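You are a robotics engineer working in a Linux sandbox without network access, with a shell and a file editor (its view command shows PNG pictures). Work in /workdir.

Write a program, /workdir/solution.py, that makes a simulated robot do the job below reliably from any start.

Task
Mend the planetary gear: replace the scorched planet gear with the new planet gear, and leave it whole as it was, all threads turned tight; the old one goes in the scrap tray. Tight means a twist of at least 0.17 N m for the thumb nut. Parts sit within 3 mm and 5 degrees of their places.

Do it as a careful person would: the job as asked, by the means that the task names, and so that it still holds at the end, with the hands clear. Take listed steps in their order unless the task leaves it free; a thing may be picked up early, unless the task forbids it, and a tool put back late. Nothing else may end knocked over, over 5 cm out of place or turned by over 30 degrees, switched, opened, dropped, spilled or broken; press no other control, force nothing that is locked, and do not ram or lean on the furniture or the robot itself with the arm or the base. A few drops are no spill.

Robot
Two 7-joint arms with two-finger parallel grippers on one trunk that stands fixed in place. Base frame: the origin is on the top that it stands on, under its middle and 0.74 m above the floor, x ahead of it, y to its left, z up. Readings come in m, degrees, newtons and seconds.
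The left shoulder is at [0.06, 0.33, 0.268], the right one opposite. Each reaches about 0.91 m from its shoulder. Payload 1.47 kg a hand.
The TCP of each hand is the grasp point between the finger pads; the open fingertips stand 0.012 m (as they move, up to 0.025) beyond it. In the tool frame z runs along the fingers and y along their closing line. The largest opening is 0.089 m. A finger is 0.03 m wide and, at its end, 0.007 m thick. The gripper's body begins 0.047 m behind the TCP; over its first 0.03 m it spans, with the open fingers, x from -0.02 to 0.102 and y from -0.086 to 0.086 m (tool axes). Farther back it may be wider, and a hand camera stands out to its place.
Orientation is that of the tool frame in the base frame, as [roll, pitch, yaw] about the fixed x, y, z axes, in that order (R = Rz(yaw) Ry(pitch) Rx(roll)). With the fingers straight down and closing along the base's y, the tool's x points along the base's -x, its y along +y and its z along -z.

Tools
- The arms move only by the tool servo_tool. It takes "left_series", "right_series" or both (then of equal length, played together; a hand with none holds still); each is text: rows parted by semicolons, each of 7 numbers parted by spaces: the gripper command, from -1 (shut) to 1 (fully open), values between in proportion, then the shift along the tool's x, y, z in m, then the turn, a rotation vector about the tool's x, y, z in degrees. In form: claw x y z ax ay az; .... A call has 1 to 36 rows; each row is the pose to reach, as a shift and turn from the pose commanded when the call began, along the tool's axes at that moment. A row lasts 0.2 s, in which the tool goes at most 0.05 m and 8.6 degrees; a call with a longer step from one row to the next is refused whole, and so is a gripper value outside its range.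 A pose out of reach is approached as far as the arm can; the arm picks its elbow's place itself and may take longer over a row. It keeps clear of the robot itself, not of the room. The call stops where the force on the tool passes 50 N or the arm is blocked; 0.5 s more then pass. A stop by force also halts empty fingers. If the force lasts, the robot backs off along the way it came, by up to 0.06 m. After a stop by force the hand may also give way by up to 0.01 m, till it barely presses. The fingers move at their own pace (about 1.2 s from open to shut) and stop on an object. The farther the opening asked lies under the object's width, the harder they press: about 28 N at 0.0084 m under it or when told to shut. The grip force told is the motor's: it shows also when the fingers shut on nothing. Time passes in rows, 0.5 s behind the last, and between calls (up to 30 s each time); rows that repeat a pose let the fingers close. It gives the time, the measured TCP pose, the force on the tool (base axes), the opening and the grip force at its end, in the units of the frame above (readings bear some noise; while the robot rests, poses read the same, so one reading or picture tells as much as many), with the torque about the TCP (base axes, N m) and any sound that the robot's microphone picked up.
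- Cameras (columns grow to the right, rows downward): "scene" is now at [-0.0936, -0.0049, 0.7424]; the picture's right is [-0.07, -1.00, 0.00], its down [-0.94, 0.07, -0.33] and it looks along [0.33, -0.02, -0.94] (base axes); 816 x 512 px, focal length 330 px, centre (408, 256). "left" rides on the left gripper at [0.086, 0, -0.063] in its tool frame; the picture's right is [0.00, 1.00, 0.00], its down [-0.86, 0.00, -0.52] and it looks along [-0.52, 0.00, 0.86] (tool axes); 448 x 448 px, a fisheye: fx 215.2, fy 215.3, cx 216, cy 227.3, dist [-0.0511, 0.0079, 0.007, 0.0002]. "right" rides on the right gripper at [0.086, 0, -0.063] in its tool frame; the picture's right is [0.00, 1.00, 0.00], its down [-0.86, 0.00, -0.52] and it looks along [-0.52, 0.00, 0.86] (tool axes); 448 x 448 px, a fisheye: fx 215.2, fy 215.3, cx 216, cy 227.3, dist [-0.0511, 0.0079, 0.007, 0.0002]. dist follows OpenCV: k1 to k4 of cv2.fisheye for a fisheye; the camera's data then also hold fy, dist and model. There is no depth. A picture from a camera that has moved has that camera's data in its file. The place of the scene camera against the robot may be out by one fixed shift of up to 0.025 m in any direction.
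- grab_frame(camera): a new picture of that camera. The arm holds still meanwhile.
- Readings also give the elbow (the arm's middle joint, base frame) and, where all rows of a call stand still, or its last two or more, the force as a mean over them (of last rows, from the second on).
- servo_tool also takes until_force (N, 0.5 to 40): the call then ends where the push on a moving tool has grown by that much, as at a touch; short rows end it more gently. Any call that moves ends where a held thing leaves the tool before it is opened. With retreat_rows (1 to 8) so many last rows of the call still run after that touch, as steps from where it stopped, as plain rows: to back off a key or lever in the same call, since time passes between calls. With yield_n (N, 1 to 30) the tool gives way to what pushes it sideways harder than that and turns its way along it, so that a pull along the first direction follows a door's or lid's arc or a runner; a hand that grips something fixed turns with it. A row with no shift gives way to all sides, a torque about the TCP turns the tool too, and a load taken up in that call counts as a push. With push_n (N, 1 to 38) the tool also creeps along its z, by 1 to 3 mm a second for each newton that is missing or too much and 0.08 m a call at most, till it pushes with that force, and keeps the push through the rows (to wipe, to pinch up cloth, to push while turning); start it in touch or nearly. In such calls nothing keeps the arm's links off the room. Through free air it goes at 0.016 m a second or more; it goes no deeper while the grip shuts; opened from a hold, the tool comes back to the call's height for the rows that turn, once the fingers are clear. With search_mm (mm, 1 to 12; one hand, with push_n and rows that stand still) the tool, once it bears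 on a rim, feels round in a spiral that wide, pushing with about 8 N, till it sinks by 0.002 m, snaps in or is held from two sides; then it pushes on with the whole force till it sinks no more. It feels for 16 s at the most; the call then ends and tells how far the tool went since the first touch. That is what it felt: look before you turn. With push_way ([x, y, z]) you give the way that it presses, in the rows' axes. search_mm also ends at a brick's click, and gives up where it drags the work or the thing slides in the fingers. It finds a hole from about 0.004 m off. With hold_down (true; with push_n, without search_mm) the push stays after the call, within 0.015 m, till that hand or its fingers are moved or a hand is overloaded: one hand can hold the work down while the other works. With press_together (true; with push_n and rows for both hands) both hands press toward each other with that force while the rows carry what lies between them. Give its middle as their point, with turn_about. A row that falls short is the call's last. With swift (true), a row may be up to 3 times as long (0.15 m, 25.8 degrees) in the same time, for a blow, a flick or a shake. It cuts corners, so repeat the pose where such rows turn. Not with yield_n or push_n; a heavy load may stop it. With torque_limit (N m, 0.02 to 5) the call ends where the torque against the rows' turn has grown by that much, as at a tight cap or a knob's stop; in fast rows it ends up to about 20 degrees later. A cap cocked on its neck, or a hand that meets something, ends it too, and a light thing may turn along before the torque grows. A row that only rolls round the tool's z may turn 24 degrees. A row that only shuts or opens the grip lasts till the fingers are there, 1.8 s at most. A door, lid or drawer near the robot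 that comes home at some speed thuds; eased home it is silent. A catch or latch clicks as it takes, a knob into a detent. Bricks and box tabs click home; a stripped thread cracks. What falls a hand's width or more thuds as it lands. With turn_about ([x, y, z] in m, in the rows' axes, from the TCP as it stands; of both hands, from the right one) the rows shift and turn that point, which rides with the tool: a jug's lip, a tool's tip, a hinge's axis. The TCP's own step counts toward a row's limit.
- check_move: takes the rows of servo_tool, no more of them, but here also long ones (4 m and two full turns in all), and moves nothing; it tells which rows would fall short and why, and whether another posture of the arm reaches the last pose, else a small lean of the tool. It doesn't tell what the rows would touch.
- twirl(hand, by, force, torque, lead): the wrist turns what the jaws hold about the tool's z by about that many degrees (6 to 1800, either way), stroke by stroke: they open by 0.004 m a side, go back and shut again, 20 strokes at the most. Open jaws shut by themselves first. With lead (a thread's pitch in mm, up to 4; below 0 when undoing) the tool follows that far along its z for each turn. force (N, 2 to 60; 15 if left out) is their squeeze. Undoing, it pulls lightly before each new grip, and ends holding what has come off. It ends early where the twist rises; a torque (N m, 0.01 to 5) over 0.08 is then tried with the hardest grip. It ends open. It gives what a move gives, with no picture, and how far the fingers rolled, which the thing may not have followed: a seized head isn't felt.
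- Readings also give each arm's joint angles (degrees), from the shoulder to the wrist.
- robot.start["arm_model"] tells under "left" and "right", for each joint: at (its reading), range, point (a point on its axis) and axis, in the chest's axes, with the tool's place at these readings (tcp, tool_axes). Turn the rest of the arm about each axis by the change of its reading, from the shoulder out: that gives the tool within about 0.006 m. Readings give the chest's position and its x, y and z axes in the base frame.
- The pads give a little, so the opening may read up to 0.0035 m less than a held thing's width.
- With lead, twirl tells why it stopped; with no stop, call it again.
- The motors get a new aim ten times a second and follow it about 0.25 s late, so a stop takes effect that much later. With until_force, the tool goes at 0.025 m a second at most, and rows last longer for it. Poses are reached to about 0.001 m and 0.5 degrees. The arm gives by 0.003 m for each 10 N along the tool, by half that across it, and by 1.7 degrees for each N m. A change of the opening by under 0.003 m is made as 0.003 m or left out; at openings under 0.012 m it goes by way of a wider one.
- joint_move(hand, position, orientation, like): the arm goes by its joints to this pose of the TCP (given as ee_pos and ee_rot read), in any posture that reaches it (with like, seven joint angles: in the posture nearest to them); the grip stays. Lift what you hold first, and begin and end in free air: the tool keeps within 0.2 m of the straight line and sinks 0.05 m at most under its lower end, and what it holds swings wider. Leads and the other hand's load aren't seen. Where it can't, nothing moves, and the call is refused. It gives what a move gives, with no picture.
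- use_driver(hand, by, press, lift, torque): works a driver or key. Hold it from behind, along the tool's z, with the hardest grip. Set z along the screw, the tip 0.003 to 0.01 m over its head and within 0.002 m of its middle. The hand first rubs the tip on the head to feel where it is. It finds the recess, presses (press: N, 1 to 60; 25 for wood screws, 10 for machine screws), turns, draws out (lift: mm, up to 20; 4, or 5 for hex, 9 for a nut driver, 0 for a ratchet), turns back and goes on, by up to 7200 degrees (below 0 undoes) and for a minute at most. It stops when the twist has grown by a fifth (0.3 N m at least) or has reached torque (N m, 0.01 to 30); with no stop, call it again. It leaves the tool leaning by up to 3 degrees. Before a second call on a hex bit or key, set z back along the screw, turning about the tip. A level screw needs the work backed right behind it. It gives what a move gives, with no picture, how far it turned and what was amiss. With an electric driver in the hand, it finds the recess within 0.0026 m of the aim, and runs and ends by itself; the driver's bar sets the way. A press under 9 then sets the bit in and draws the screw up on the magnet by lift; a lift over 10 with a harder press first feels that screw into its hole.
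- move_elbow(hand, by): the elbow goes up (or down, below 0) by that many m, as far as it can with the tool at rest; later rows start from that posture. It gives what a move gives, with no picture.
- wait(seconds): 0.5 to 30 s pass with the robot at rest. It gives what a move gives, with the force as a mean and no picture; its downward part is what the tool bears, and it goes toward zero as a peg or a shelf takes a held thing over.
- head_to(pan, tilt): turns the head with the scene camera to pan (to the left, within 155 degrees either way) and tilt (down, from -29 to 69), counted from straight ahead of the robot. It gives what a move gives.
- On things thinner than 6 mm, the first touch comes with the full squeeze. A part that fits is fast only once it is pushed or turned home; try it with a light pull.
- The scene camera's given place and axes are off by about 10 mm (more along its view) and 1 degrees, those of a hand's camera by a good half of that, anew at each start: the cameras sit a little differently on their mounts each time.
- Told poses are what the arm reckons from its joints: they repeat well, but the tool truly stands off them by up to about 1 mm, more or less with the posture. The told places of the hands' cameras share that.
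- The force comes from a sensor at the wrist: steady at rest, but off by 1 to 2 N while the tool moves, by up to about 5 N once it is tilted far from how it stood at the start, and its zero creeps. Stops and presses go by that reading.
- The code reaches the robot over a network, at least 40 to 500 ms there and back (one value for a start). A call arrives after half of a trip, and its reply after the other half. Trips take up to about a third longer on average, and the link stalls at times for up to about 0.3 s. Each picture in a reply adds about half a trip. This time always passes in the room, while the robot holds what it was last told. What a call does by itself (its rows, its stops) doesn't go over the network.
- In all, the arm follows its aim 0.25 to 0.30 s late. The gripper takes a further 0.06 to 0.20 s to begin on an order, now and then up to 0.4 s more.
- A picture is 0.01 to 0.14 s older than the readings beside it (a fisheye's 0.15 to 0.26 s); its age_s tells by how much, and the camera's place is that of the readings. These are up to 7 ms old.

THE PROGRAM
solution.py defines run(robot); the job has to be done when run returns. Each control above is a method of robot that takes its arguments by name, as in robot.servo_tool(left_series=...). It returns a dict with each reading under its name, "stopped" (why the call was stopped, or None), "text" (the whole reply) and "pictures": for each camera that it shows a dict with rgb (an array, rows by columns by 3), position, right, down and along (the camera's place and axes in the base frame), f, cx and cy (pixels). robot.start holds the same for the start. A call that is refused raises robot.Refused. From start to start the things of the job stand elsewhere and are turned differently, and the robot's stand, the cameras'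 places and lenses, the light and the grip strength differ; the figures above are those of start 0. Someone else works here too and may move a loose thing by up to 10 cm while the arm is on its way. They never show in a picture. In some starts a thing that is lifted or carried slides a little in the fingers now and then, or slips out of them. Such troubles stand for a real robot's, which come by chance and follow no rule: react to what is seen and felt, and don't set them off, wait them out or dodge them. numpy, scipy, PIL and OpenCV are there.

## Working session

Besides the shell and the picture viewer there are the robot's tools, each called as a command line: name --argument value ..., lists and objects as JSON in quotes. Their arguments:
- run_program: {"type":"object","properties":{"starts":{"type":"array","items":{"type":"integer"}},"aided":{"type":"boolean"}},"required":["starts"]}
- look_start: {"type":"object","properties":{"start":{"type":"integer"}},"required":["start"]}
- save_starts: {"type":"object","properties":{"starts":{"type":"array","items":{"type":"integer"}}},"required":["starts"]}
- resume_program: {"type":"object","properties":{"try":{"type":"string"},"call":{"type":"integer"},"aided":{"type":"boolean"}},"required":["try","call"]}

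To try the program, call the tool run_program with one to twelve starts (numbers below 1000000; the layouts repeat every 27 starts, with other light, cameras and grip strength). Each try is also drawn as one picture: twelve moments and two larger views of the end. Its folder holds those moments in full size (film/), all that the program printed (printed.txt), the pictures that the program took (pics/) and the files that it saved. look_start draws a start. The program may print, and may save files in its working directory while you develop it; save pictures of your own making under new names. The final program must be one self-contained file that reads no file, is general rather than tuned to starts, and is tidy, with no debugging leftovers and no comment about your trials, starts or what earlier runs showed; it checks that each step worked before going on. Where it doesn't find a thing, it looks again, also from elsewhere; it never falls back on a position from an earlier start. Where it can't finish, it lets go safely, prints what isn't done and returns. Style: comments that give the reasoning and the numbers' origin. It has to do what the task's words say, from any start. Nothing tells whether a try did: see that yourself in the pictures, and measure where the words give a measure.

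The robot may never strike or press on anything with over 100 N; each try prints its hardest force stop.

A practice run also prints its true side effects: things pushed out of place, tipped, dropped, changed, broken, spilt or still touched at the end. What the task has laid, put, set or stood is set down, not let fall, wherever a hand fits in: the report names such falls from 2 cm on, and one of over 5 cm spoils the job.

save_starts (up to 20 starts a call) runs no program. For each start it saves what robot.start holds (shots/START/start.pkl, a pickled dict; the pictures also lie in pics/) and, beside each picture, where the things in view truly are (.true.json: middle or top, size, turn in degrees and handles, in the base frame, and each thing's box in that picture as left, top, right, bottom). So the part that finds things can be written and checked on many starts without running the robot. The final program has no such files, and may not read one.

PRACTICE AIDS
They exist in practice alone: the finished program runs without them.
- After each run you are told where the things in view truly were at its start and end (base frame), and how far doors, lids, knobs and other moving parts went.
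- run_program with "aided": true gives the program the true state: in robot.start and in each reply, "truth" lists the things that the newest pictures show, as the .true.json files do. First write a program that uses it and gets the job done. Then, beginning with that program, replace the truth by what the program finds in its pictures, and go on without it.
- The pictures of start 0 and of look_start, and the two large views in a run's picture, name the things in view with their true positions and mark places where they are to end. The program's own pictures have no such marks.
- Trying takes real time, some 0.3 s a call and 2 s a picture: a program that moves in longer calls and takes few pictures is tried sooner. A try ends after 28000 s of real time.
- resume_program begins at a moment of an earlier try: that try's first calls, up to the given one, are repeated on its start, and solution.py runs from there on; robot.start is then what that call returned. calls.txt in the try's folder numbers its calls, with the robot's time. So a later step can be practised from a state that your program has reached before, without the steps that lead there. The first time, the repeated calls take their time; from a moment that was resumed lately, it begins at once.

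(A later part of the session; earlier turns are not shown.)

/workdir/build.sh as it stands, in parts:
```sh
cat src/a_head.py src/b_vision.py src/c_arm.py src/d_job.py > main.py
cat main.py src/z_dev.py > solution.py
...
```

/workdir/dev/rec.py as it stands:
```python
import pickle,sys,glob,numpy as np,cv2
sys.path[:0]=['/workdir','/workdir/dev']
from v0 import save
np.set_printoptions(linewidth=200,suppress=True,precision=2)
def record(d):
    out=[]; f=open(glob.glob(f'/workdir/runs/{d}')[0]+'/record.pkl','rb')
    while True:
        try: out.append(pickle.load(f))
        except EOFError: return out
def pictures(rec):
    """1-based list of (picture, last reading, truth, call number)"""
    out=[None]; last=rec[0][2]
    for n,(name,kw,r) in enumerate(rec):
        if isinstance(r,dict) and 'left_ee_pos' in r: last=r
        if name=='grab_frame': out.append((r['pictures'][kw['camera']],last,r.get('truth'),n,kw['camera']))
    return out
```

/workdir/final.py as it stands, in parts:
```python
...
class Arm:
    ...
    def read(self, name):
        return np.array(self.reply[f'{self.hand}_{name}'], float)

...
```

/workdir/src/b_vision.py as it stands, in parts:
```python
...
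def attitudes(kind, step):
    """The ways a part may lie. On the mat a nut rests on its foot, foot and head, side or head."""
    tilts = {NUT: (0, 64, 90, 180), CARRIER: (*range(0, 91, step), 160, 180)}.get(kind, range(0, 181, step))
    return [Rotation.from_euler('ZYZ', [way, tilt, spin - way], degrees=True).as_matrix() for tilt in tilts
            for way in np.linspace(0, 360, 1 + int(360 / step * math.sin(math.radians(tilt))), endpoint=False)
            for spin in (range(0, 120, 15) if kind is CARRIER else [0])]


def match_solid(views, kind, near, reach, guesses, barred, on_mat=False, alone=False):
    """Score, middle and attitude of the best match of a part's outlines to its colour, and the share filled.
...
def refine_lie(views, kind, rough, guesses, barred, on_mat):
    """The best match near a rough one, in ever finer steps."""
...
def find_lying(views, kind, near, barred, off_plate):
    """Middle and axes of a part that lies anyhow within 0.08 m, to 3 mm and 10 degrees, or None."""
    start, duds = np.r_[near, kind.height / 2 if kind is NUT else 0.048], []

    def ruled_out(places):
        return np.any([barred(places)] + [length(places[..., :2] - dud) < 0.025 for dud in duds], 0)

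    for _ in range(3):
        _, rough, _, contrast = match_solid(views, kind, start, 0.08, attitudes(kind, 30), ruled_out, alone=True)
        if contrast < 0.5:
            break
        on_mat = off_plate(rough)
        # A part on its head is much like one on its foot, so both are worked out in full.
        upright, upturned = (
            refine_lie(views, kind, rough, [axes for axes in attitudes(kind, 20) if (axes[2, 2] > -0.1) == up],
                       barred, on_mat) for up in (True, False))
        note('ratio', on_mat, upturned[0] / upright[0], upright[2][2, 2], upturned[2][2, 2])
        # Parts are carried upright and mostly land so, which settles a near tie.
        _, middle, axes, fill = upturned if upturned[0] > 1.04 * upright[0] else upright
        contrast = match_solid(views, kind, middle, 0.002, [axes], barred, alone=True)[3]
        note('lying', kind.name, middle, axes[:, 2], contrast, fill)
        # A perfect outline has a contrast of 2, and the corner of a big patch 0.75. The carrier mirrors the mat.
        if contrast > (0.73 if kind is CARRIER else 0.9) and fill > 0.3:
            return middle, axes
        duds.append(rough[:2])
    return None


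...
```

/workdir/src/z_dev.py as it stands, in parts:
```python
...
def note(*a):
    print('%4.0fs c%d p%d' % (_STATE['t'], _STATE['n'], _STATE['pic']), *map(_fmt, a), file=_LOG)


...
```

```bash
cd /workdir && python - <<'E'
p='src/b_vision.py'; s=open(p).read()
s=s.replace("CARRIER: (*range(0, 91, step), 160, 180)}","CARRIER: range(0, 91, step)}")
a=s.index("        upright, upturned = (\n"); b=s.index("        contrast = match_solid(views, kind, middle, 0.002")
s=s[:a]+"""        ways_up = [[axes for axes in attitudes(kind, 20) if (axes[2, 2] > -0.1) == up] for up in (True, False)]
        lies = [refine_lie(views, kind, rough, guesses, barred, on_mat) for guesses in ways_up if guesses]
        note('ratio', on_mat, lies[-1][0] / lies[0][0], lies[0][2][2, 2], lies[-1][2][2, 2])
        # Parts are carried upright and mostly land so, which settles a near tie.
        _, middle, axes, fill = lies[-1] if lies[-1][0] > 1.04 * lies[0][0] else lies[0]
"""+s[b:]
open(p,'w').write(s)
E
sh build.sh && python dev/final.py && awk 'length>120' final.py; cat dev/lies.py | head -60; cat dev/stress.sh; cat dev/rsum.sh
```

```text
never called run
1714 lines
"""find_lying on the views that toss runs saved."""
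import sys,pickle,glob,time; sys.path[:0]=['/workdir','/workdir/dev']
import numpy as np, importlib
from multiprocessing import Pool
M=importlib.import_module(sys.argv[1]); LAST=[]; M.note=lambda *a: LAST.append(a)
KINDS={k.name:k for k in (M.WHEEL,M.NUT,M.CARRIER,M.NEW,M.OLD)}
def load(pattern):
    out=[]
    for f in sorted(glob.glob(f'/workdir/runs/{pattern}/lies.pkl')):
        h=open(f,'rb')
        while True:
            try: s=pickle.load(h); s['run']=f.split('/')[-2]; out.append(s)
            except EOFError: break
    return out
def one(a):
    s,sel=a; kind=KINDS[s['name']]; views=[]
    for pic,place,axes,mat,clear in [s['views'][k] for k in sel if k<len(s['views'])]:
        v=M.View(pic,mat=mat); v.place,v.axes,v.clear=place,axes,clear.copy(); views.append(v)
    job=M.Job.__new__(M.Job); b=job.bench=M.Bench.__new__(M.Bench)
    xy0,h,b.off_plate,b.corners,b.tray,turn=s['bench']; b.xy=M.grid(xy0+0.48,0.48,0.004); b.heights=lambda *a:h
    job.carrier=M.Part(M.CARRIER,turn=turn); job.others=lambda p:[(KINDS[n],m) for n,m in s['others']]; job.seat=lambda p:np.array([9.,9])
    class A: pass
    job.arms=[A(),A()]; job.arms[0].base=np.array([.06,.33]); job.arms[1].base=np.array([.06,-.33]); job.arm=A(); job.arm.centre=xy0+0.48; b.centre=job.arm.centre
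    LAST.clear(); t0=time.time(); r=job.lie_in(views,M.Part(kind),s['near'])
    if not LAST: return None
    _,_,c,ax,con,fill=LAST[-1][:6]; t=min(s['truth'],key=lambda t:np.linalg.norm(t[0][:2]-s['near']),default=(np.full(3,9.),0))
    return dict(run=s['run'],pic=s['pic'],n=len(views),err=(c-t[0])*1e3,z=t[0][2],tilt=np.degrees(np.arccos(np.clip(ax[2],-1,1))),true=t[1],con=con,fill=fill,ok=r is not None,far=np.linalg.norm(t[0][:2]-s['near']),dt=time.time()-t0,c=c)
if __name__=='__main__':
    S=[s for s in load(sys.argv[2]) if s['name']==sys.argv[3]]
    sel=eval(sys.argv[4]) if len(sys.argv)>4 else (0,1,2)
    R=[r for r in Pool().map(one,[(s,sel) for s in S]) if r]
    near=[r for r in R if r['far']<0.07]; far=[r for r in R if r['far']>0.11]
    E=np.array([r['err'] for r in near]); T=np.array([abs(r['tilt']-r['true']) for r in near])
    print(len(near),'near: dz mean %.1f |xy| med %.1f max %.1f tilt med %.1f 90%% %.1f max %.1f; con min %.2f fill min %.2f  %.1fs'%(E[:,2].mean(),np.median(np.hypot(*E[:,:2].T)),np.hypot(*E[:,:2].T).max(),np.median(T),np.percentile(T,90),T.max(),min(r['con'] for r in near),min(r['fill'] for r in near),np.mean([r['dt'] for r in near])))
    for r in near:
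        if abs(r['tilt']-r['true'])>11 or np.abs(r['err']).max()>3.1 or not r['ok']: print('  ',r['run'],r['pic'],'n',r['n'],'err',np.round(r['err']),'z %.3f tilt %.0f true %.0f con %.2f fill %.2f'%(r['z'],r['tilt'],r['true'],r['con'],r['fill']),r['ok'])
    print(len(far),'far, accepted:',[(r['run'][4:],r['pic'],np.round(r['c'],2).tolist(),round(r['con'],2),round(r['fill'],2)) for r in far if r['ok'] and np.abs(r['err']).max()>15])
    print('con', sorted((round(r['con'],2),int(r['true'])) for r in near)[:14]); print('far con', sorted((round(r['con'],2),round(r['fill'],2)) for r in far)[-14:])
#!/bin/sh
sh build.sh; (cat main.py; echo; echo "import pickle"; echo "$1"; sed '/^def run(robot)/,$d' dev/toss.py; cat dev/stress.py src/z_dev.py) > solution.py; python -c "import ast;ast.parse(open('solution.py').read())"
#!/bin/sh
for d in runs/$1; do echo "== $d"; grep -E "INJECT|MISHAP|CRASH|REFUSED|STOPPED|moved|FALLEN|TRUE|grip \[|thud$2" $d/log.txt | grep -v -E "torque (against|grew)" | sed -E 's/0\.([0-9]{3})[0-9]/.\1/g' | cut -c1-150 | head -${3:-60}; done
```

```bash
cd /workdir && cp -r src old/src_v6 && cp final.py solution.py && python -c "import solution" && md5sum solution.py
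```

```text
6f8ea730a07cedb28d96ed7eaa5bff60  solution.py
```

run_program --starts '[51,52,53,54,55,56,57,58,60,61,89,113]'

```text
start 51: the program ran to its end; ended at 1069 s after 537 calls; force stops 0; side effects: none; picture: runs/035_start51/film.png
truly, at the start (base frame, m): ring gear middle [0.145, -0.035, 0.022], turned -180.0 degrees; planet gear middle [0.1, -0.035, 0.026], turned -170.0 degrees; planet gear middle [0.168, -0.074, 0.026], turned -50.0 degrees; planet gear middle [0.309, 0.117, 0.012], turned -142.0 degrees; sun gear middle [0.145, -0.035, 0.045], turned -180.0 degrees; planet carrier middle [0.134, -0.035, 0.049], turned 90.0 degrees; thumb nut middle [0.1, -0.035, 0.056], turned 90.0 degrees; thumb nut middle [0.167, -0.074, 0.056], turned 90.0 degrees; thumb nut middle [0.168, 0.004, 0.056], turned 90.0 degrees; hand wheel middle [0.145, -0.035, 0.078], turned -180.0 degrees; scorched planet gear middle [0.167, 0.004, 0.026], turned 70.0 degrees; scrap top [0.22, 0.24, 0.004], turned 90.0 degrees; scrap tray middle [0.22, 0.24, 0.012], turned 90.0 degrees
truly, at the end (base frame, m): ring gear middle [0.145, -0.035, 0.022], turned -180.0 degrees; planet gear middle [0.1, -0.035, 0.026], turned -169.0 degrees; planet gear middle [0.167, -0.074, 0.026], turned -49.0 degrees; planet gear middle [0.167, 0.004, 0.026], turned 13.0 degrees; sun gear middle [0.145, -0.035, 0.045], turned 178.0 degrees; planet carrier middle [0.134, -0.035, 0.049], turned 90.0 degrees; thumb nut middle [0.1, -0.035, 0.056], turned -170.0 degrees; thumb nut middle [0.167, -0.074, 0.056], turned 174.0 degrees; thumb nut middle [0.167, 0.004, 0.056], turned 168.0 degrees; hand wheel middle [0.145, -0.035, 0.078], turned -180.0 degrees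; scorched planet gear middle [0.217, 0.241, 0.016], turned 14.0 degrees; scrap top [0.22, 0.24, 0.004], turned 90.0 degrees; wheel middle [0.206, -0.86, 0.025], turned 180.0 degrees; spacer middle [0.195, -0.79, 0.027], turned 90.0 degrees; wheel chock middle [0.205, -0.86, 0.004], turned 90.0 degrees; gear motor middle [0.285, -0.857, 0.01], turned -90.0 degrees
The planetary gear is mended. Thumb nuts: 0.33 N m, 0.28 N m, 0.27 N m

start 52: the program ran to its end; ended at 1144 s after 556 calls; force stops 0; side effects: none; picture: runs/035_start52/film.png
truly, at the start (base frame, m): ring gear middle [0.145, -0.035, 0.022], turned -180.0 degrees; planet gear middle [0.1, -0.035, 0.026], turned -170.0 degrees; planet gear middle [0.168, -0.074, 0.026], turned -50.0 degrees; planet gear middle [0.131, 0.118, 0.012], turned -82.0 degrees; sun gear middle [0.145, -0.035, 0.045], turned -180.0 degrees; planet carrier middle [0.134, -0.035, 0.049], turned 90.0 degrees; thumb nut middle [0.1, -0.035, 0.056], turned 90.0 degrees; thumb nut middle [0.167, -0.074, 0.056], turned 90.0 degrees; thumb nut middle [0.168, 0.004, 0.056], turned 90.0 degrees; hand wheel middle [0.145, -0.035, 0.078], turned -180.0 degrees; scorched planet gear middle [0.167, 0.004, 0.026], turned 70.0 degrees; scrap top [0.22, 0.24, 0.004], turned 90.0 degrees; scrap tray middle [0.22, 0.24, 0.012], turned 90.0 degrees
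truly, at the end (base frame, m): ring gear middle [0.145, -0.035, 0.022], turned -180.0 degrees; planet gear middle [0.1, -0.035, 0.026], turned -170.0 degrees; planet gear middle [0.167, -0.074, 0.026], turned -51.0 degrees; planet gear middle [0.167, 0.004, 0.026], turned -30.0 degrees; sun gear middle [0.145, -0.035, 0.045], turned -180.0 degrees; planet carrier middle [0.134, -0.035, 0.049], turned 89.0 degrees; thumb nut middle [0.1, -0.035, 0.056], turned 51.0 degrees; thumb nut middle [0.167, -0.074, 0.056], turned -79.0 degrees; thumb nut middle [0.167, 0.004, 0.056], turned 160.0 degrees; hand wheel middle [0.145, -0.035, 0.078], turned -180.0 degrees; scorched planet gear middle [0.217, 0.241, 0.016], turned 11.0 degrees; scrap top [0.22, 0.24, 0.004], turned 90.0 degrees; wheel middle [0.206, -0.86, 0.025], turned 180.0 degrees; spacer middle [0.195, -0.79, 0.027], turned 90.0 degrees; wheel chock middle [0.205, -0.86, 0.004], turned 90.0 degrees; gear motor middle [0.285, -0.857, 0.01], turned -90.0 degrees
The planetary gear is mended. Thumb nuts: 0.26 N m, 0.26 N m, 0.29 N m

start 53: the program ran to its end; ended at 1262 s after 596 calls; force stops 0; side effects: none; picture: runs/035_start53/film.png
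truly, at the start (base frame, m): ring gear middle [0.145, -0.035, 0.022], turned -180.0 degrees; planet gear middle [0.1, -0.035, 0.026], turned -170.0 degrees; planet gear middle [0.168, -0.074, 0.026], turned -50.0 degrees; planet gear middle [0.113, 0.105, 0.012], turned 109.0 degrees; sun gear middle [0.145, -0.035, 0.045], turned -180.0 degrees; planet carrier middle [0.134, -0.035, 0.049], turned 90.0 degrees; thumb nut middle [0.1, -0.035, 0.056], turned 90.0 degrees; thumb nut middle [0.167, -0.074, 0.056], turned 90.0 degrees; thumb nut middle [0.168, 0.004, 0.056], turned 90.0 degrees; hand wheel middle [0.145, -0.035, 0.078], turned -180.0 degrees; scorched planet gear middle [0.167, 0.004, 0.026], turned 70.0 degrees; scrap top [0.22, 0.24, 0.004], turned 90.0 degrees; scrap tray middle [0.22, 0.24, 0.012], turned 90.0 degrees
truly, at the end (base frame, m): ring gear middle [0.145, -0.035, 0.022], turned -180.0 degrees; planet gear middle [0.1, -0.035, 0.026], turned -170.0 degrees; planet gear middle [0.167, -0.074, 0.026], turned -50.0 degrees; planet gear middle [0.167, 0.005, 0.026], turned 169.0 degrees; sun gear middle [0.145, -0.035, 0.045], turned -179.0 degrees; planet carrier middle [0.134, -0.034, 0.049], turned 90.0 degrees; thumb nut middle [0.1, -0.035, 0.056], turned -175.0 degrees; thumb nut middle [0.168, -0.074, 0.056], turned -148.0 degrees; thumb nut middle [0.167, 0.004, 0.056], turned 100.0 degrees; hand wheel middle [0.145, -0.035, 0.078], turned -180.0 degrees; scorched planet gear middle [0.217, 0.242, 0.016], turned 11.0 degrees; scrap top [0.22, 0.24, 0.004], turned 90.0 degrees; wheel middle [0.206, -0.86, 0.025], turned 180.0 degrees; spacer middle [0.195, -0.79, 0.027], turned 90.0 degrees; wheel chock middle [0.205, -0.86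, 0.004], turned 90.0 degrees; gear motor middle [0.285, -0.857, 0.01], turned -90.0 degrees
The planetary gear is mended. Thumb nuts: 0.31 N m, 0.32 N m, 0.29 N m

start 54: the program ran to its end; ended at 1014 s after 531 calls; force stops 0; side effects: none; picture: runs/035_start54/film.png
truly, at the start (base frame, m): ring gear middle [0.145, -0.035, 0.022], turned -180.0 degrees; planet gear middle [0.1, -0.035, 0.026], turned -170.0 degrees; planet gear middle [0.168, -0.074, 0.026], turned -50.0 degrees; planet gear middle [0.268, 0.085, 0.012], turned 5.0 degrees; sun gear middle [0.145, -0.035, 0.045], turned -180.0 degrees; planet carrier middle [0.134, -0.035, 0.049], turned 90.0 degrees; thumb nut middle [0.1, -0.035, 0.056], turned 90.0 degrees; thumb nut middle [0.167, -0.074, 0.056], turned 90.0 degrees; thumb nut middle [0.168, 0.004, 0.056], turned 90.0 degrees; hand wheel middle [0.145, -0.035, 0.078], turned -180.0 degrees; scorched planet gear middle [0.167, 0.004, 0.026], turned 70.0 degrees; scrap top [0.22, 0.24, 0.004], turned 90.0 degrees; scrap tray middle [0.22, 0.24, 0.012], turned 90.0 degrees
truly, at the end (base frame, m): ring gear middle [0.145, -0.035, 0.022], turned 180.0 degrees; planet gear middle [0.1, -0.035, 0.026], turned -170.0 degrees; planet gear middle [0.167, -0.074, 0.026], turned -51.0 degrees; planet gear middle [0.168, 0.003, 0.026], turned 69.0 degrees; sun gear middle [0.145, -0.035, 0.045], turned -180.0 degrees; planet carrier middle [0.134, -0.035, 0.049], turned 90.0 degrees; thumb nut middle [0.1, -0.035, 0.056], turned -168.0 degrees; thumb nut middle [0.167, -0.074, 0.056], turned -29.0 degrees; thumb nut middle [0.167, 0.004, 0.056], turned -169.0 degrees; hand wheel middle [0.145, -0.035,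 0.078], turned -180.0 degrees; scorched planet gear middle [0.219, 0.241, 0.016], turned 10.0 degrees; scrap top [0.22, 0.24, 0.004], turned 90.0 degrees; wheel middle [0.206, -0.86, 0.025], turned 180.0 degrees; spacer middle [0.195, -0.79, 0.027], turned 90.0 degrees; wheel chock middle [0.205, -0.86, 0.004], turned 90.0 degrees; gear motor middle [0.285, -0.857, 0.01], turned -90.0 degrees
The planetary gear is mended. Thumb nuts: 0.28 N m, 0.28 N m, 0.29 N m

start 55: the program ran to its end; ended at 1172 s after 626 calls; force stops 0; side effects: none; picture: runs/035_start55/film.png
truly, at the start (base frame, m): ring gear middle [0.145, 0.065, 0.022], turned -180.0 degrees; planet gear middle [0.1, 0.065, 0.026], turned -170.0 degrees; planet gear middle [0.168, 0.026, 0.026], turned -50.0 degrees; planet gear middle [0.2, 0.224, 0.012], turned -124.0 degrees; sun gear middle [0.145, 0.065, 0.045], turned -180.0 degrees; planet carrier middle [0.134, 0.065, 0.049], turned 90.0 degrees; thumb nut middle [0.1, 0.065, 0.056], turned 90.0 degrees; thumb nut middle [0.167, 0.026, 0.056], turned 90.0 degrees; thumb nut middle [0.168, 0.104, 0.056], turned 90.0 degrees; hand wheel middle [0.145, 0.065, 0.078], turned -180.0 degrees; scorched planet gear middle [0.167, 0.104, 0.026], turned 70.0 degrees; scrap top [0.22, 0.34, 0.004], turned 90.0 degrees; scrap tray middle [0.22, 0.34, 0.012], turned 90.0 degrees
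truly, at the end (base frame, m): ring gear middle [0.145, 0.065, 0.022], turned -180.0 degrees; planet gear middle [0.1, 0.065, 0.026], turned -170.0 degrees; planet gear middle [0.167, 0.026, 0.026], turned -50.0 degrees; planet gear middle [0.167, 0.104, 0.026], turned -70.0 degrees; sun gear middle [0.145, 0.065, 0.045], turned -180.0 degrees; planet carrier middle [0.134, 0.065, 0.049], turned 90.0 degrees; thumb nut middle [0.1, 0.065, 0.056], turned -173.0 degrees; thumb nut middle [0.167, 0.026, 0.056], turned -103.0 degrees; thumb nut middle [0.167, 0.104, 0.056], turned -165.0 degrees; hand wheel middle [0.145, 0.065, 0.078], turned 180.0 degrees; scorched planet gear middle [0.22, 0.341, 0.016], turned 12.0 degrees; scrap top [0.22, 0.34, 0.004], turned 90.0 degrees; robot chassis middle [0.152, -0.895, 0.03], turned 90.0 degrees; gripper plate middle [0.185, 0.84, 0.024], turned 94.0 degrees; vacuum gauge middle [0.09, 0.91, 0.018], turned 90.0 degrees; wheel middle [0.206, -0.76, 0.025], turned 180.0 degrees
The planetary gear is mended. Thumb nuts: 0.28 N m, 0.32 N m, 0.31 N m

start 56: the program ran to its end; ended at 1878 s after 1938 calls; force stops 0; side effects: none; picture: runs/035_start56/film.png
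truly, at the start (base frame, m): ring gear middle [0.145, 0.065, 0.022], turned -180.0 degrees; planet gear middle [0.1, 0.065, 0.026], turned -170.0 degrees; planet gear middle [0.168, 0.026, 0.026], turned -50.0 degrees; planet gear middle [0.215, 0.207, 0.012], turned 66.0 degrees; sun gear middle [0.145, 0.065, 0.045], turned -180.0 degrees; planet carrier middle [0.134, 0.065, 0.049], turned 90.0 degrees; thumb nut middle [0.1, 0.065, 0.056], turned 90.0 degrees; thumb nut middle [0.167, 0.026, 0.056], turned 90.0 degrees; thumb nut middle [0.168, 0.104, 0.056], turned 90.0 degrees; hand wheel middle [0.145, 0.065, 0.078], turned -180.0 degrees; scorched planet gear middle [0.167, 0.104, 0.026], turned 70.0 degrees; scrap top [0.22, 0.34, 0.004], turned 90.0 degrees; scrap tray middle [0.22, 0.34, 0.012], turned 90.0 degrees
truly, at the end (base frame, m): ring gear middle [0.145, 0.065, 0.022], turned -180.0 degrees; bronze bush middle [0.1, 0.065, 0.025], turned 90.0 degrees; planet gear middle [0.1, 0.065, 0.026], turned -170.0 degrees; planet gear middle [0.167, 0.026, 0.026], turned -51.0 degrees; bronze bush middle [0.167, 0.104, 0.026], turned 92.0 degrees; planet gear middle [0.215, 0.207, 0.012], turned 66.0 degrees; sun gear middle [0.145, 0.065, 0.045], turned -180.0 degrees; planet carrier middle [0.276, -0.121, 0.01], turned 149.0 degrees; thumb nut middle [0.197, -0.074, 0.011], turned 149.0 degrees; thumb nut middle [0.285, -0.023, 0.011], turned 150.0 degrees; thumb nut middle [0.284, 0.138, 0.011], turned 151.0 degrees; hand wheel middle [0.298, 0.065, 0.014], turned -180.0 degrees; scorched planet gear middle [0.221, 0.341, 0.016], turned 9.0 degrees; scrap top [0.22, 0.34, 0.004], turned 90.0 degrees; robot chassis middle [0.152, -0.895, 0.03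], turned 90.0 degrees; vacuum gauge middle [0.09, 0.91, 0.018], turned 90.0 degrees
Giving up: the scorched planet is not in the tray
Not done: scrap the scorched planet, fit the new planet, fit the carrier, fit the thumb nut, fit the thumb nut, fit the thumb nut, fit the hand wheel

start 57: the program ran to its end; ended at 1117 s after 537 calls; force stops 0; side effects: none; picture: runs/035_start57/film.png
truly, at the start (base frame, m): ring gear middle [0.145, -0.035, 0.022], turned -180.0 degrees; planet gear middle [0.1, -0.035, 0.026], turned -170.0 degrees; planet gear middle [0.168, -0.074, 0.026], turned -50.0 degrees; planet gear middle [0.05, 0.123, 0.012], turned -21.0 degrees; sun gear middle [0.145, -0.035, 0.045], turned -180.0 degrees; planet carrier middle [0.134, -0.035, 0.049], turned 90.0 degrees; thumb nut middle [0.1, -0.035, 0.056], turned 90.0 degrees; thumb nut middle [0.167, -0.074, 0.056], turned 90.0 degrees; thumb nut middle [0.168, 0.004, 0.056], turned 90.0 degrees; hand wheel middle [0.145, -0.035, 0.078], turned -180.0 degrees; scorched planet gear middle [0.167, 0.004, 0.026], turned 70.0 degrees; scrap top [0.22, 0.24, 0.004], turned 90.0 degrees; scrap tray middle [0.22, 0.24, 0.012], turned 90.0 degrees
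truly, at the end (base frame, m): ring gear middle [0.145, -0.034, 0.022], turned -180.0 degrees; planet gear middle [0.1, -0.035, 0.026], turned -171.0 degrees; planet gear middle [0.168, -0.074, 0.026], turned -50.0 degrees; planet gear middle [0.167, 0.005, 0.026], turned 31.0 degrees; sun gear middle [0.145, -0.035, 0.045], turned -179.0 degrees; planet carrier middle [0.134, -0.035, 0.049], turned 90.0 degrees; thumb nut middle [0.1, -0.035, 0.056], turned -170.0 degrees; thumb nut middle [0.167, -0.074, 0.056], turned -80.0 degrees; thumb nut middle [0.167, 0.004, 0.056], turned -104.0 degrees; hand wheel middle [0.145, -0.035, 0.078], turned -180.0 degrees; scorched planet gear middle [0.217, 0.238, 0.016], turned 12.0 degrees; scrap top [0.22, 0.24, 0.004], turned 90.0 degrees; wheel middle [0.206, -0.86, 0.025], turned 180.0 degrees; spacer middle [0.195, -0.79, 0.027], turned 90.0 degrees; wheel chock middle [0.205, -0.86, 0.004], turned 90.0 degrees; gear motor middle [0.285, -0.857, 0.01], turned -90.0 degrees
The planetary gear is mended. Thumb nuts: 0.33 N m, 0.33 N m, 0.29 N m

start 58: the program ran to its end; ended at 555 s after 285 calls; force stops 0; side effects: none; picture: runs/035_start58/film.png
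truly, at the start (base frame, m): ring gear middle [0.155, 0.035, 0.022], turned 0.0 degrees; planet gear middle [0.2, 0.035, 0.026], turned 10.0 degrees; planet gear middle [0.133, 0.074, 0.026], turned 130.0 degrees; planet gear middle [0.097, -0.091, 0.012], turned -69.0 degrees; sun gear middle [0.155, 0.035, 0.045], turned 0.0 degrees; planet carrier middle [0.166, 0.035, 0.049], turned -90.0 degrees; thumb nut middle [0.2, 0.035, 0.056], turned -90.0 degrees; thumb nut middle [0.133, 0.074, 0.056], turned -90.0 degrees; thumb nut middle [0.132, -0.004, 0.056], turned -90.0 degrees; hand wheel middle [0.155, 0.035, 0.078], turned 0.0 degrees; scorched planet gear middle [0.132, -0.004, 0.026], turned -110.0 degrees; scrap top [0.104, -0.211, 0.004], turned -169.0 degrees; leaflet middle [0.436, 0.068, 0.133], turned -106.0 degrees; scrap tray middle [0.104, -0.211, 0.012], turned -169.0 degrees
truly, at the end (base frame, m): ring gear middle [0.155, 0.035, 0.022], turned 0.0 degrees; planet gear middle [0.133, 0.074, 0.026], turned 129.0 degrees; bronze bush middle [0.133, -0.004, 0.026], turned -90.0 degrees; planet gear middle [0.097, -0.091, 0.012], turned -69.0 degrees; thumb nut middle [0.19, -0.105, 0.011], turned -27.0 degrees; scorched planet gear middle [0.105, -0.211, 0.016], turned -147.0 degrees; scrap top [0.104, -0.211, 0.004], turned -169.0 degrees; scrap tray middle [0.104, -0.211, 0.012], turned -169.0 degrees; leaflet middle [0.418, -0.935, 0.133], turned -90.0 degrees; vacuum gauge middle [0.21, -0.81, 0.018], turned -90.0 degrees; gauge stand middle [0.21, -0.81, 0.005], turned -90.0 degrees; hex key middle [0.174, -1.161, 0.053], turned -90.0 degrees; gripper plate middle [0.115, -0.74, 0.024], turned -86.0 degrees; suction cup middle [0.08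, -1.063, 0.021], turned -90.0 degrees; leaflet middle [0.436, 0.068, 0.133], turned -106.0 degrees; drilled block middle [0.175, -1.112, 0.011], turned -90.0 degrees
Giving up: the arm fell short of its aim
Not done: scrap the scorched planet, fit the new planet, fit the carrier, fit the thumb nut, fit the thumb nut, fit the thumb nut, fit the hand wheel

start 60: the program ran to its end; ended at 1136 s after 617 calls; force stops 0; side effects: none; picture: runs/035_start60/film.png
truly, at the start (base frame, m): ring gear middle [0.145, -0.035, 0.022], turned -180.0 degrees; planet gear middle [0.1, -0.035, 0.026], turned -170.0 degrees; planet gear middle [0.168, -0.074, 0.026], turned -50.0 degrees; planet gear middle [0.123, 0.099, 0.012], turned -75.0 degrees; sun gear middle [0.145, -0.035, 0.045], turned -180.0 degrees; planet carrier middle [0.134, -0.035, 0.049], turned 90.0 degrees; thumb nut middle [0.1, -0.035, 0.056], turned 90.0 degrees; thumb nut middle [0.167, -0.074, 0.056], turned 90.0 degrees; thumb nut middle [0.168, 0.004, 0.056], turned 90.0 degrees; hand wheel middle [0.145, -0.035, 0.078], turned -180.0 degrees; scorched planet gear middle [0.167, 0.004, 0.026], turned 70.0 degrees; scrap top [0.22, 0.24, 0.004], turned 90.0 degrees; scrap tray middle [0.22, 0.24, 0.012], turned 90.0 degrees
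truly, at the end (base frame, m): ring gear middle [0.145, -0.035, 0.022], turned 180.0 degrees; planet gear middle [0.1, -0.035, 0.026], turned -170.0 degrees; planet gear middle [0.167, -0.074, 0.026], turned -51.0 degrees; planet gear middle [0.168, 0.004, 0.026], turned -10.0 degrees; sun gear middle [0.145, -0.035, 0.045], turned 180.0 degrees; planet carrier middle [0.134, -0.035, 0.049], turned 91.0 degrees; thumb nut middle [0.1, -0.035, 0.056], turned -176.0 degrees; thumb nut middle [0.167, -0.074, 0.056], turned -114.0 degrees; thumb nut middle [0.167, 0.004, 0.056], turned -102.0 degrees; hand wheel middle [0.145, -0.035, 0.078], turned -171.0 degrees; scorched planet gear middle [0.217, 0.242, 0.016], turned 11.0 degrees; scrap top [0.22, 0.24, 0.004], turned 90.0 degrees; wheel middle [0.206, -0.86, 0.025], turned 180.0 degrees; spacer middle [0.195, -0.79, 0.027], turned 90.0 degrees; wheel chock middle [0.205, -0.86, 0.004], turned 90.0 degrees; gear motor middle [0.285, -0.857, 0.01], turned -90.0 degrees
The planetary gear is mended. Thumb nuts: 0.31 N m, 0.27 N m, 0.28 N m

start 61: the program ran to its end; ended at 1088 s after 530 calls; force stops 0; side effects: none; picture: runs/035_start61/film.png
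truly, at the start (base frame, m): ring gear middle [0.145, -0.035, 0.022], turned -180.0 degrees; planet gear middle [0.1, -0.035, 0.026], turned -170.0 degrees; planet gear middle [0.168, -0.074, 0.026], turned -50.0 degrees; planet gear middle [0.07, 0.156, 0.012], turned -170.0 degrees; sun gear middle [0.145, -0.035, 0.045], turned -180.0 degrees; planet carrier middle [0.134, -0.035, 0.049], turned 90.0 degrees; thumb nut middle [0.1, -0.035, 0.056], turned 90.0 degrees; thumb nut middle [0.167, -0.074, 0.056], turned 90.0 degrees; thumb nut middle [0.168, 0.004, 0.056], turned 90.0 degrees; hand wheel middle [0.145, -0.035, 0.078], turned -180.0 degrees; scorched planet gear middle [0.167, 0.004, 0.026], turned 70.0 degrees; scrap top [0.288, 0.141, 0.004], turned 57.0 degrees; scrap tray middle [0.288, 0.141, 0.012], turned 57.0 degrees
truly, at the end (base frame, m): ring gear middle [0.145, -0.035, 0.022], turned -180.0 degrees; planet gear middle [0.1, -0.035, 0.026], turned -170.0 degrees; planet gear middle [0.167, -0.074, 0.026], turned -50.0 degrees; planet gear middle [0.167, 0.004, 0.026], turned -109.0 degrees; sun gear middle [0.145, -0.035, 0.045], turned 180.0 degrees; planet carrier middle [0.134, -0.035, 0.049], turned 90.0 degrees; thumb nut middle [0.1, -0.035, 0.056], turned -168.0 degrees; thumb nut middle [0.167, -0.074, 0.056], turned 64.0 degrees; thumb nut middle [0.167, 0.004, 0.056], turned -146.0 degrees; hand wheel middle [0.145, -0.035, 0.078], turned 180.0 degrees; scorched planet gear middle [0.286, 0.142, 0.016], turned 11.0 degrees; scrap top [0.288, 0.141, 0.004], turned 57.0 degrees; wheel middle [0.206, -0.86, 0.025], turned 180.0 degrees; spacer middle [0.195, -0.79, 0.027], turned 90.0 degrees; wheel chock middle [0.205,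 -0.86, 0.004], turned 90.0 degrees; gear motor middle [0.285, -0.857, 0.01], turned -90.0 degrees
The planetary gear is mended. Thumb nuts: 0.29 N m, 0.29 N m, 0.28 N m

start 89: the program ran to its end; ended at 1146 s after 680 calls; force stops 0; side effects: none; picture: runs/035_start89/film.png
truly, at the start (base frame, m): ring gear middle [0.155, 0.035, 0.022], turned 0.0 degrees; planet gear middle [0.2, 0.035, 0.026], turned 10.0 degrees; planet gear middle [0.132, 0.074, 0.026], turned 130.0 degrees; planet gear middle [0.182, -0.222, 0.012], turned 122.0 degrees; sun gear middle [0.155, 0.035, 0.045], turned 0.0 degrees; planet carrier middle [0.166, 0.035, 0.049], turned -90.0 degrees; thumb nut middle [0.2, 0.035, 0.056], turned -90.0 degrees; thumb nut middle [0.133, 0.074, 0.056], turned -90.0 degrees; thumb nut middle [0.132, -0.004, 0.056], turned -90.0 degrees; hand wheel middle [0.155, 0.035, 0.078], turned 0.0 degrees; scorched planet gear middle [0.133, -0.004, 0.026], turned -110.0 degrees; scrap top [0.015, -0.151, 0.004], turned 177.0 degrees; leaflet middle [0.368, 0.099, 0.133], turned -88.0 degrees
truly, at the end (base frame, m): ring gear middle [0.155, 0.035, 0.022], turned 0.0 degrees; planet gear middle [0.2, 0.035, 0.026], turned 10.0 degrees; planet gear middle [0.133, 0.074, 0.026], turned 130.0 degrees; planet gear middle [0.133, -0.004, 0.026], turned 151.0 degrees; sun gear middle [0.155, 0.035, 0.045], turned 0.0 degrees; planet carrier middle [0.167, 0.035, 0.049], turned -90.0 degrees; thumb nut middle [0.2, 0.035, 0.056], turned 119.0 degrees; thumb nut middle [0.133, 0.074, 0.056], turned -13.0 degrees; thumb nut middle [0.133, -0.004, 0.056], turned 10.0 degrees; hand wheel middle [0.155, 0.035, 0.078], turned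 0.0 degrees; scorched planet gear middle [0.011, -0.151, 0.016], turned -103.0 degrees; scrap top [0.015, -0.151, 0.004], turned 177.0 degrees; leaflet middle [0.419, -0.935, 0.133], turned -90.0 degrees; vacuum gauge middle [0.21, -0.81, 0.018], turned -90.0 degrees; gauge stand middle [0.21, -0.81, 0.005], turned -90.0 degrees; leaflet middle [0.449, 0.995, 0.133], turned -90.0 degrees
The planetary gear is mended. Thumb nuts: 0.33 N m, 0.33 N m, 0.30 N m

start 113: the program ran to its end; ended at 1035 s after 554 calls; force stops 0; side effects: none; picture: runs/035_start113/film.png
truly, at the start (base frame, m): ring gear middle [0.145, -0.085, 0.022], turned -180.0 degrees; planet gear middle [0.1, -0.085, 0.026], turned -170.0 degrees; planet gear middle [0.168, -0.124, 0.026], turned -50.0 degrees; planet gear middle [0.18, 0.079, 0.012], turned 97.0 degrees; sun gear middle [0.145, -0.085, 0.045], turned -180.0 degrees; planet carrier middle [0.134, -0.085, 0.049], turned 90.0 degrees; thumb nut middle [0.1, -0.085, 0.056], turned 90.0 degrees; thumb nut middle [0.167, -0.124, 0.056], turned 90.0 degrees; thumb nut middle [0.168, -0.046, 0.056], turned 90.0 degrees; hand wheel middle [0.145, -0.085, 0.078], turned -180.0 degrees; scorched planet gear middle [0.167, -0.046, 0.026], turned 70.0 degrees; scrap top [0.22, 0.19, 0.004], turned 90.0 degrees; scrap tray middle [0.22, 0.19, 0.012], turned 90.0 degrees
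truly, at the end (base frame, m): ring gear middle [0.145, -0.085, 0.022], turned 180.0 degrees; planet gear middle [0.1, -0.085, 0.026], turned -169.0 degrees; planet gear middle [0.167, -0.124, 0.026], turned -50.0 degrees; planet gear middle [0.168, -0.046, 0.026], turned 70.0 degrees; sun gear middle [0.145, -0.085, 0.045], turned 178.0 degrees; planet carrier middle [0.134, -0.085, 0.049], turned 90.0 degrees; thumb nut middle [0.1, -0.085, 0.056], turned -168.0 degrees; thumb nut middle [0.167, -0.124, 0.056], turned -126.0 degrees; thumb nut middle [0.167, -0.046, 0.056], turned 168.0 degrees; hand wheel middle [0.145, -0.085, 0.078], turned 180.0 degrees; scorched planet gear middle [0.217, 0.191, 0.016], turned 11.0 degrees; scrap top [0.22, 0.19, 0.004], turned 90.0 degrees; wheel middle [0.206, -0.91, 0.025], turned 180.0 degrees; spacer middle [0.195, -0.84, 0.027], turned 90.0 degrees; spacer middle [0.195, -0.8, 0.027], turned 90.0 degrees; spacer middle [0.195, -0.76, 0.027], turned 90.0 degrees
The planetary gear is mended. Thumb nuts: 0.34 N m, 0.28 N m, 0.27 N m
```

```bash
cd /workdir; ls runs/035_start56 runs/035_start58; ls runs/035_start58/pics | tail -30; tail -50 runs/035_start58/calls.txt | cut -c1-220
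```

```text
runs/035_start56:
calls.txt
film
film.png
pics
printed.txt
solution.py

runs/035_start58:
calls.txt
film
film.png
pics
printed.txt
solution.py
098_left.json
098_left.png
133_left.json
133_left.png
139_left.json
139_left.png
150_left.json
150_left.png
184_left.json
184_left.png
190_left.json
190_left.png
202_left.json
202_left.png
232_left.json
232_left.png
238_left.json
238_left.png
246_left.json
246_left.png
251_left.json
251_left.png
258_left.json
258_left.png
267_left.json
267_left.png
274_left.json
274_left.png
281_left.json
281_left.png
235 503.8 s check_move
236 504.1 s check_move
237 505.6 s servo_tool
238 506.9 s wait
239 507.1 s grab_frame
240 509.6 s servo_tool
241 511.6 s servo_tool
242 513.0 s servo_tool
243 514.3 s servo_tool
244 515.2 s servo_tool
245 516.6 s servo_tool
246 517.6 s servo_tool
247 518.7 s servo_tool
248 519.7 s servo_tool
249 520.9 s servo_tool
250 521.8 s servo_tool
251 523.2 s servo_tool
252 524.1 s servo_tool
253 525.5 s servo_tool
254 526.4 s servo_tool
255 527.8 s servo_tool
256 528.7 s servo_tool
257 529.7 s servo_tool
258 530.6 s servo_tool
259 531.6 s servo_tool
260 532.5 s servo_tool
261 533.5 s servo_tool
262 534.4 s servo_tool
263 535.3 s servo_tool
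264 536.3 s servo_tool
265 537.3 s servo_tool
266 538.2 s servo_tool
267 539.2 s servo_tool
268 540.1 s servo_tool
269 541.1 s servo_tool
270 542.0 s servo_tool
271 543.0 s servo_tool
272 543.9 s servo_tool
273 544.9 s servo_tool
274 545.8 s servo_tool
275 546.7 s servo_tool
276 547.7 s servo_tool
277 548.7 s servo_tool
278 549.6 s servo_tool
279 550.6 s servo_tool
280 551.5 s servo_tool
281 552.5 s servo_tool
282 553.5 s servo_tool
283 554.4 s servo_tool
284 555.3 s servo_tool
```

View /workdir/runs/035_start58/film.png

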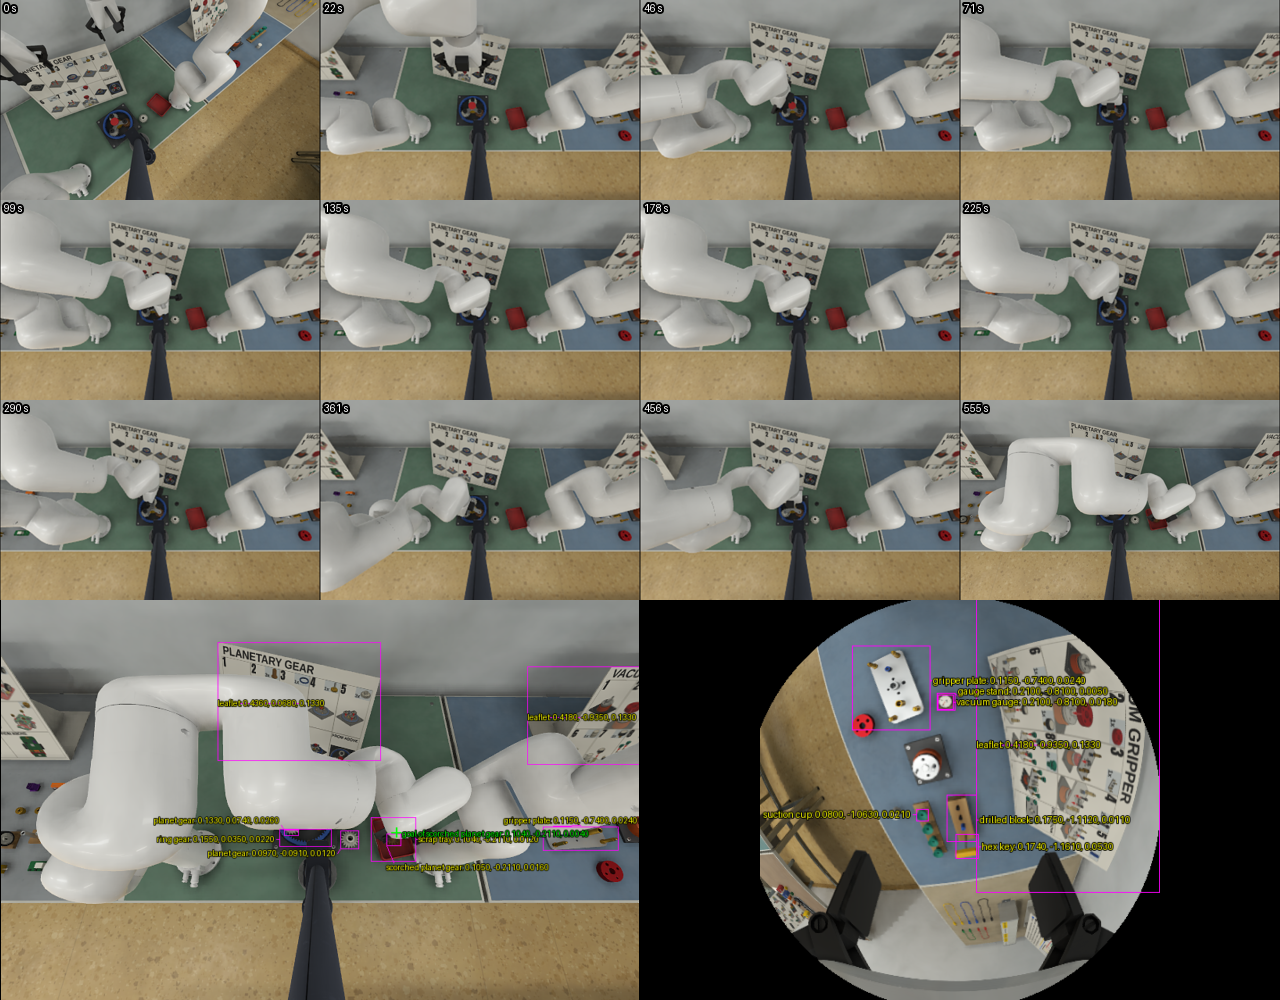

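```bash
cd /workdir && ls runs/035_start56/pics | grep png | tr '\n' ' ' | cut -c1-1500; echo; grep grab_frame runs/035_start56/calls.txt | head -50 | tr '\n' ';'; cat /tmp/sheet.py; cat dev/calls.py
```

```text
000_left.png 000_right.png 000_scene.png 008_scene.png 013_right.png 018_right.png 022_right.png 027_right.png 031_right.png 036_right.png 041_right.png 045_right.png 050_right.png 054_right.png 059_right.png 069_right.png 075_right.png 082_right.png 093_right.png 1019_right.png 1026_right.png 1034_right.png 1042_right.png 1050_right.png 1058_right.png 1184_right.png 1193_right.png 1198_right.png 1202_right.png 1206_right.png 1218_right.png 1224_right.png 1228_right.png 1232_right.png 1237_right.png 1258_right.png 1278_right.png 1286_right.png 128_right.png 1295_right.png 1303_right.png 1311_right.png 1319_right.png 1345_right.png 1354_right.png 135_right.png 1360_right.png 1364_right.png 1368_right.png 1380_right.png 1386_right.png 1390_right.png 1394_right.png 1399_right.png 1420_right.png 1440_right.png 1448_right.png 1456_right.png 145_right.png 1464_right.png 1472_right.png 1480_right.png 1527_right.png 1537_right.png 1545_right.png 1553_right.png 1582_right.png 1591_right.png 1596_right.png 1600_right.png 1604_right.png 1614_right.png 1621_right.png 1625_right.png 1629_right.png 1634_right.png 1655_right.png 1675_right.png 1682_right.png 1690_right.png 1698_right.png 1706_right.png 1714_right.png 1732_right.png 1741_right.png 1746_right.png 1750_right.png 1754_right.png 1765_right.png 1771_right.png 1775_right.png 1779_right.png 177_right.png 1784_right.png 1806_right.png 1826_right.png 1833_right.png 183_right.png 1841_right.png 1849_right.png 1857_right.png 1865_right

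6 13.6 s grab_frame;10 25.1 s grab_frame;14 27.8 s grab_frame;18 31.7 s grab_frame;22 34.4 s grab_frame;26 36.8 s grab_frame;30 40.7 s grab_frame;34 44.6 s grab_frame;38 47.1 s grab_frame;42 49.8 s grab_frame;46 53.7 s grab_frame;50 56.2 s grab_frame;58 67.0 s grab_frame;63 73.8 s grab_frame;69 81.5 s grab_frame;78 92.2 s grab_frame;104 185.0 s grab_frame;110 192.8 s grab_frame;119 203.7 s grab_frame;145 297.8 s grab_frame;151 305.4 s grab_frame;162 319.1 s grab_frame;188 412.6 s grab_frame;194 420.4 s grab_frame;204 433.6 s grab_frame;209 441.9 s grab_frame;215 449.5 s grab_frame;223 460.0 s grab_frame;256 473.4 s grab_frame;276 479.6 s grab_frame;283 489.1 s grab_frame;291 499.7 s grab_frame;299 504.7 s grab_frame;307 509.4 s grab_frame;315 514.0 s grab_frame;398 546.7 s grab_frame;407 558.0 s grab_frame;412 567.3 s grab_frame;416 571.6 s grab_frame;420 575.9 s grab_frame;432 598.2 s grab_frame;438 605.9 s grab_frame;442 608.7 s grab_frame;446 613.9 s grab_frame;451 620.2 s grab_frame;472 628.5 s grab_frame;492 634.4 s grab_frame;499 643.4 s grab_frame;507 652.6 s grab_frame;515 657.5 s grab_frame;import sys; sys.path.insert(0,'/workdir/dev')
from rec import *
rec=record(sys.argv[1]); P=pictures(rec); ims=[]
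for i in map(int,sys.argv[3:]):
    im=np.ascontiguousarray(np.array(P[i][0]['rgb'])[20:340,64:384]); im=cv2.resize(im,None,fx=1.25,fy=1.25,interpolation=cv2.INTER_CUBIC)
    cv2.putText(im,'p%d'%i,(4,16),0,.6,(255,255,0),2); ims.append(im)
while len(ims)%4: ims.append(np.zeros_like(ims[0]))
cv2.imwrite(sys.argv[2],np.vstack([np.hstack(ims[k:k+4]) for k in range(0,len(ims),4)])[...,::-1])
import sys; sys.path.insert(0,'/workdir/dev')
from rec import *
rec=record(sys.argv[1]); h=None
for n in range(int(sys.argv[2]),min(int(sys.argv[3])+1,len(rec))):
    name,kw,r=rec[n]
    h='left' if 'left_series' in kw else 'right' if 'right_series' in kw else kw.get('hand',kw.get('camera',h))
    o={k:v for k,v in kw.items() if 'series' not in k and k not in('hand','camera','seconds','like','orientation')}
    if not isinstance(r,dict): print(n,name,o,r); continue
    if name=='check_move': print(n,'check',h,len(kw[h+'_series'].split(';')),r['text'][r['text'].find('('):][:130] if '(' in r['text'] else 'ok'); continue
    if name in('grab_frame',) or h not in('left','right'): continue
    print(n,name[:5],h[0],' '.join('%.4f'%v for v in r[h+'_ee_pos']),'rot %.0f %.0f %.0f'%tuple(r[h+'_ee_rot']),'F %.1f %.1f %.1f'%tuple(r[h+'_ft_force']),'gap',r[h+'_finger_gap'],r[h+'_finger_force'],o or '',str(r['stopped'] or '')[8:70])
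```

```bash
cd /workdir && python - <<'E'
import glob,cv2,numpy as np,os
fs=sorted(glob.glob('runs/035_start56/pics/*.png'),key=lambda f:int(os.path.basename(f).split('_')[0]))
fs=[f for f in fs if int(os.path.basename(f).split('_')[0])>0]
print([os.path.basename(f) for f in fs[24:40]])
ims=[]
for f in fs[26:38]:
    im=cv2.imread(f)[:400,24:424].copy(); cv2.putText(im,os.path.basename(f),(4,16),0,.6,(0,255,255),2); ims.append(im)
cv2.imwrite('/tmp/s.png',np.vstack([np.hstack(ims[k:k+4]) for k in range(0,12,4)]))
E
```

```text
['243_right.png', '248_right.png', '254_right.png', '263_right.png', '296_right.png', '316_right.png', '324_right.png', '332_right.png', '340_right.png', '349_right.png', '357_right.png', '441_right.png', '450_right.png', '456_right.png', '460_right.png', '464_right.png']
```

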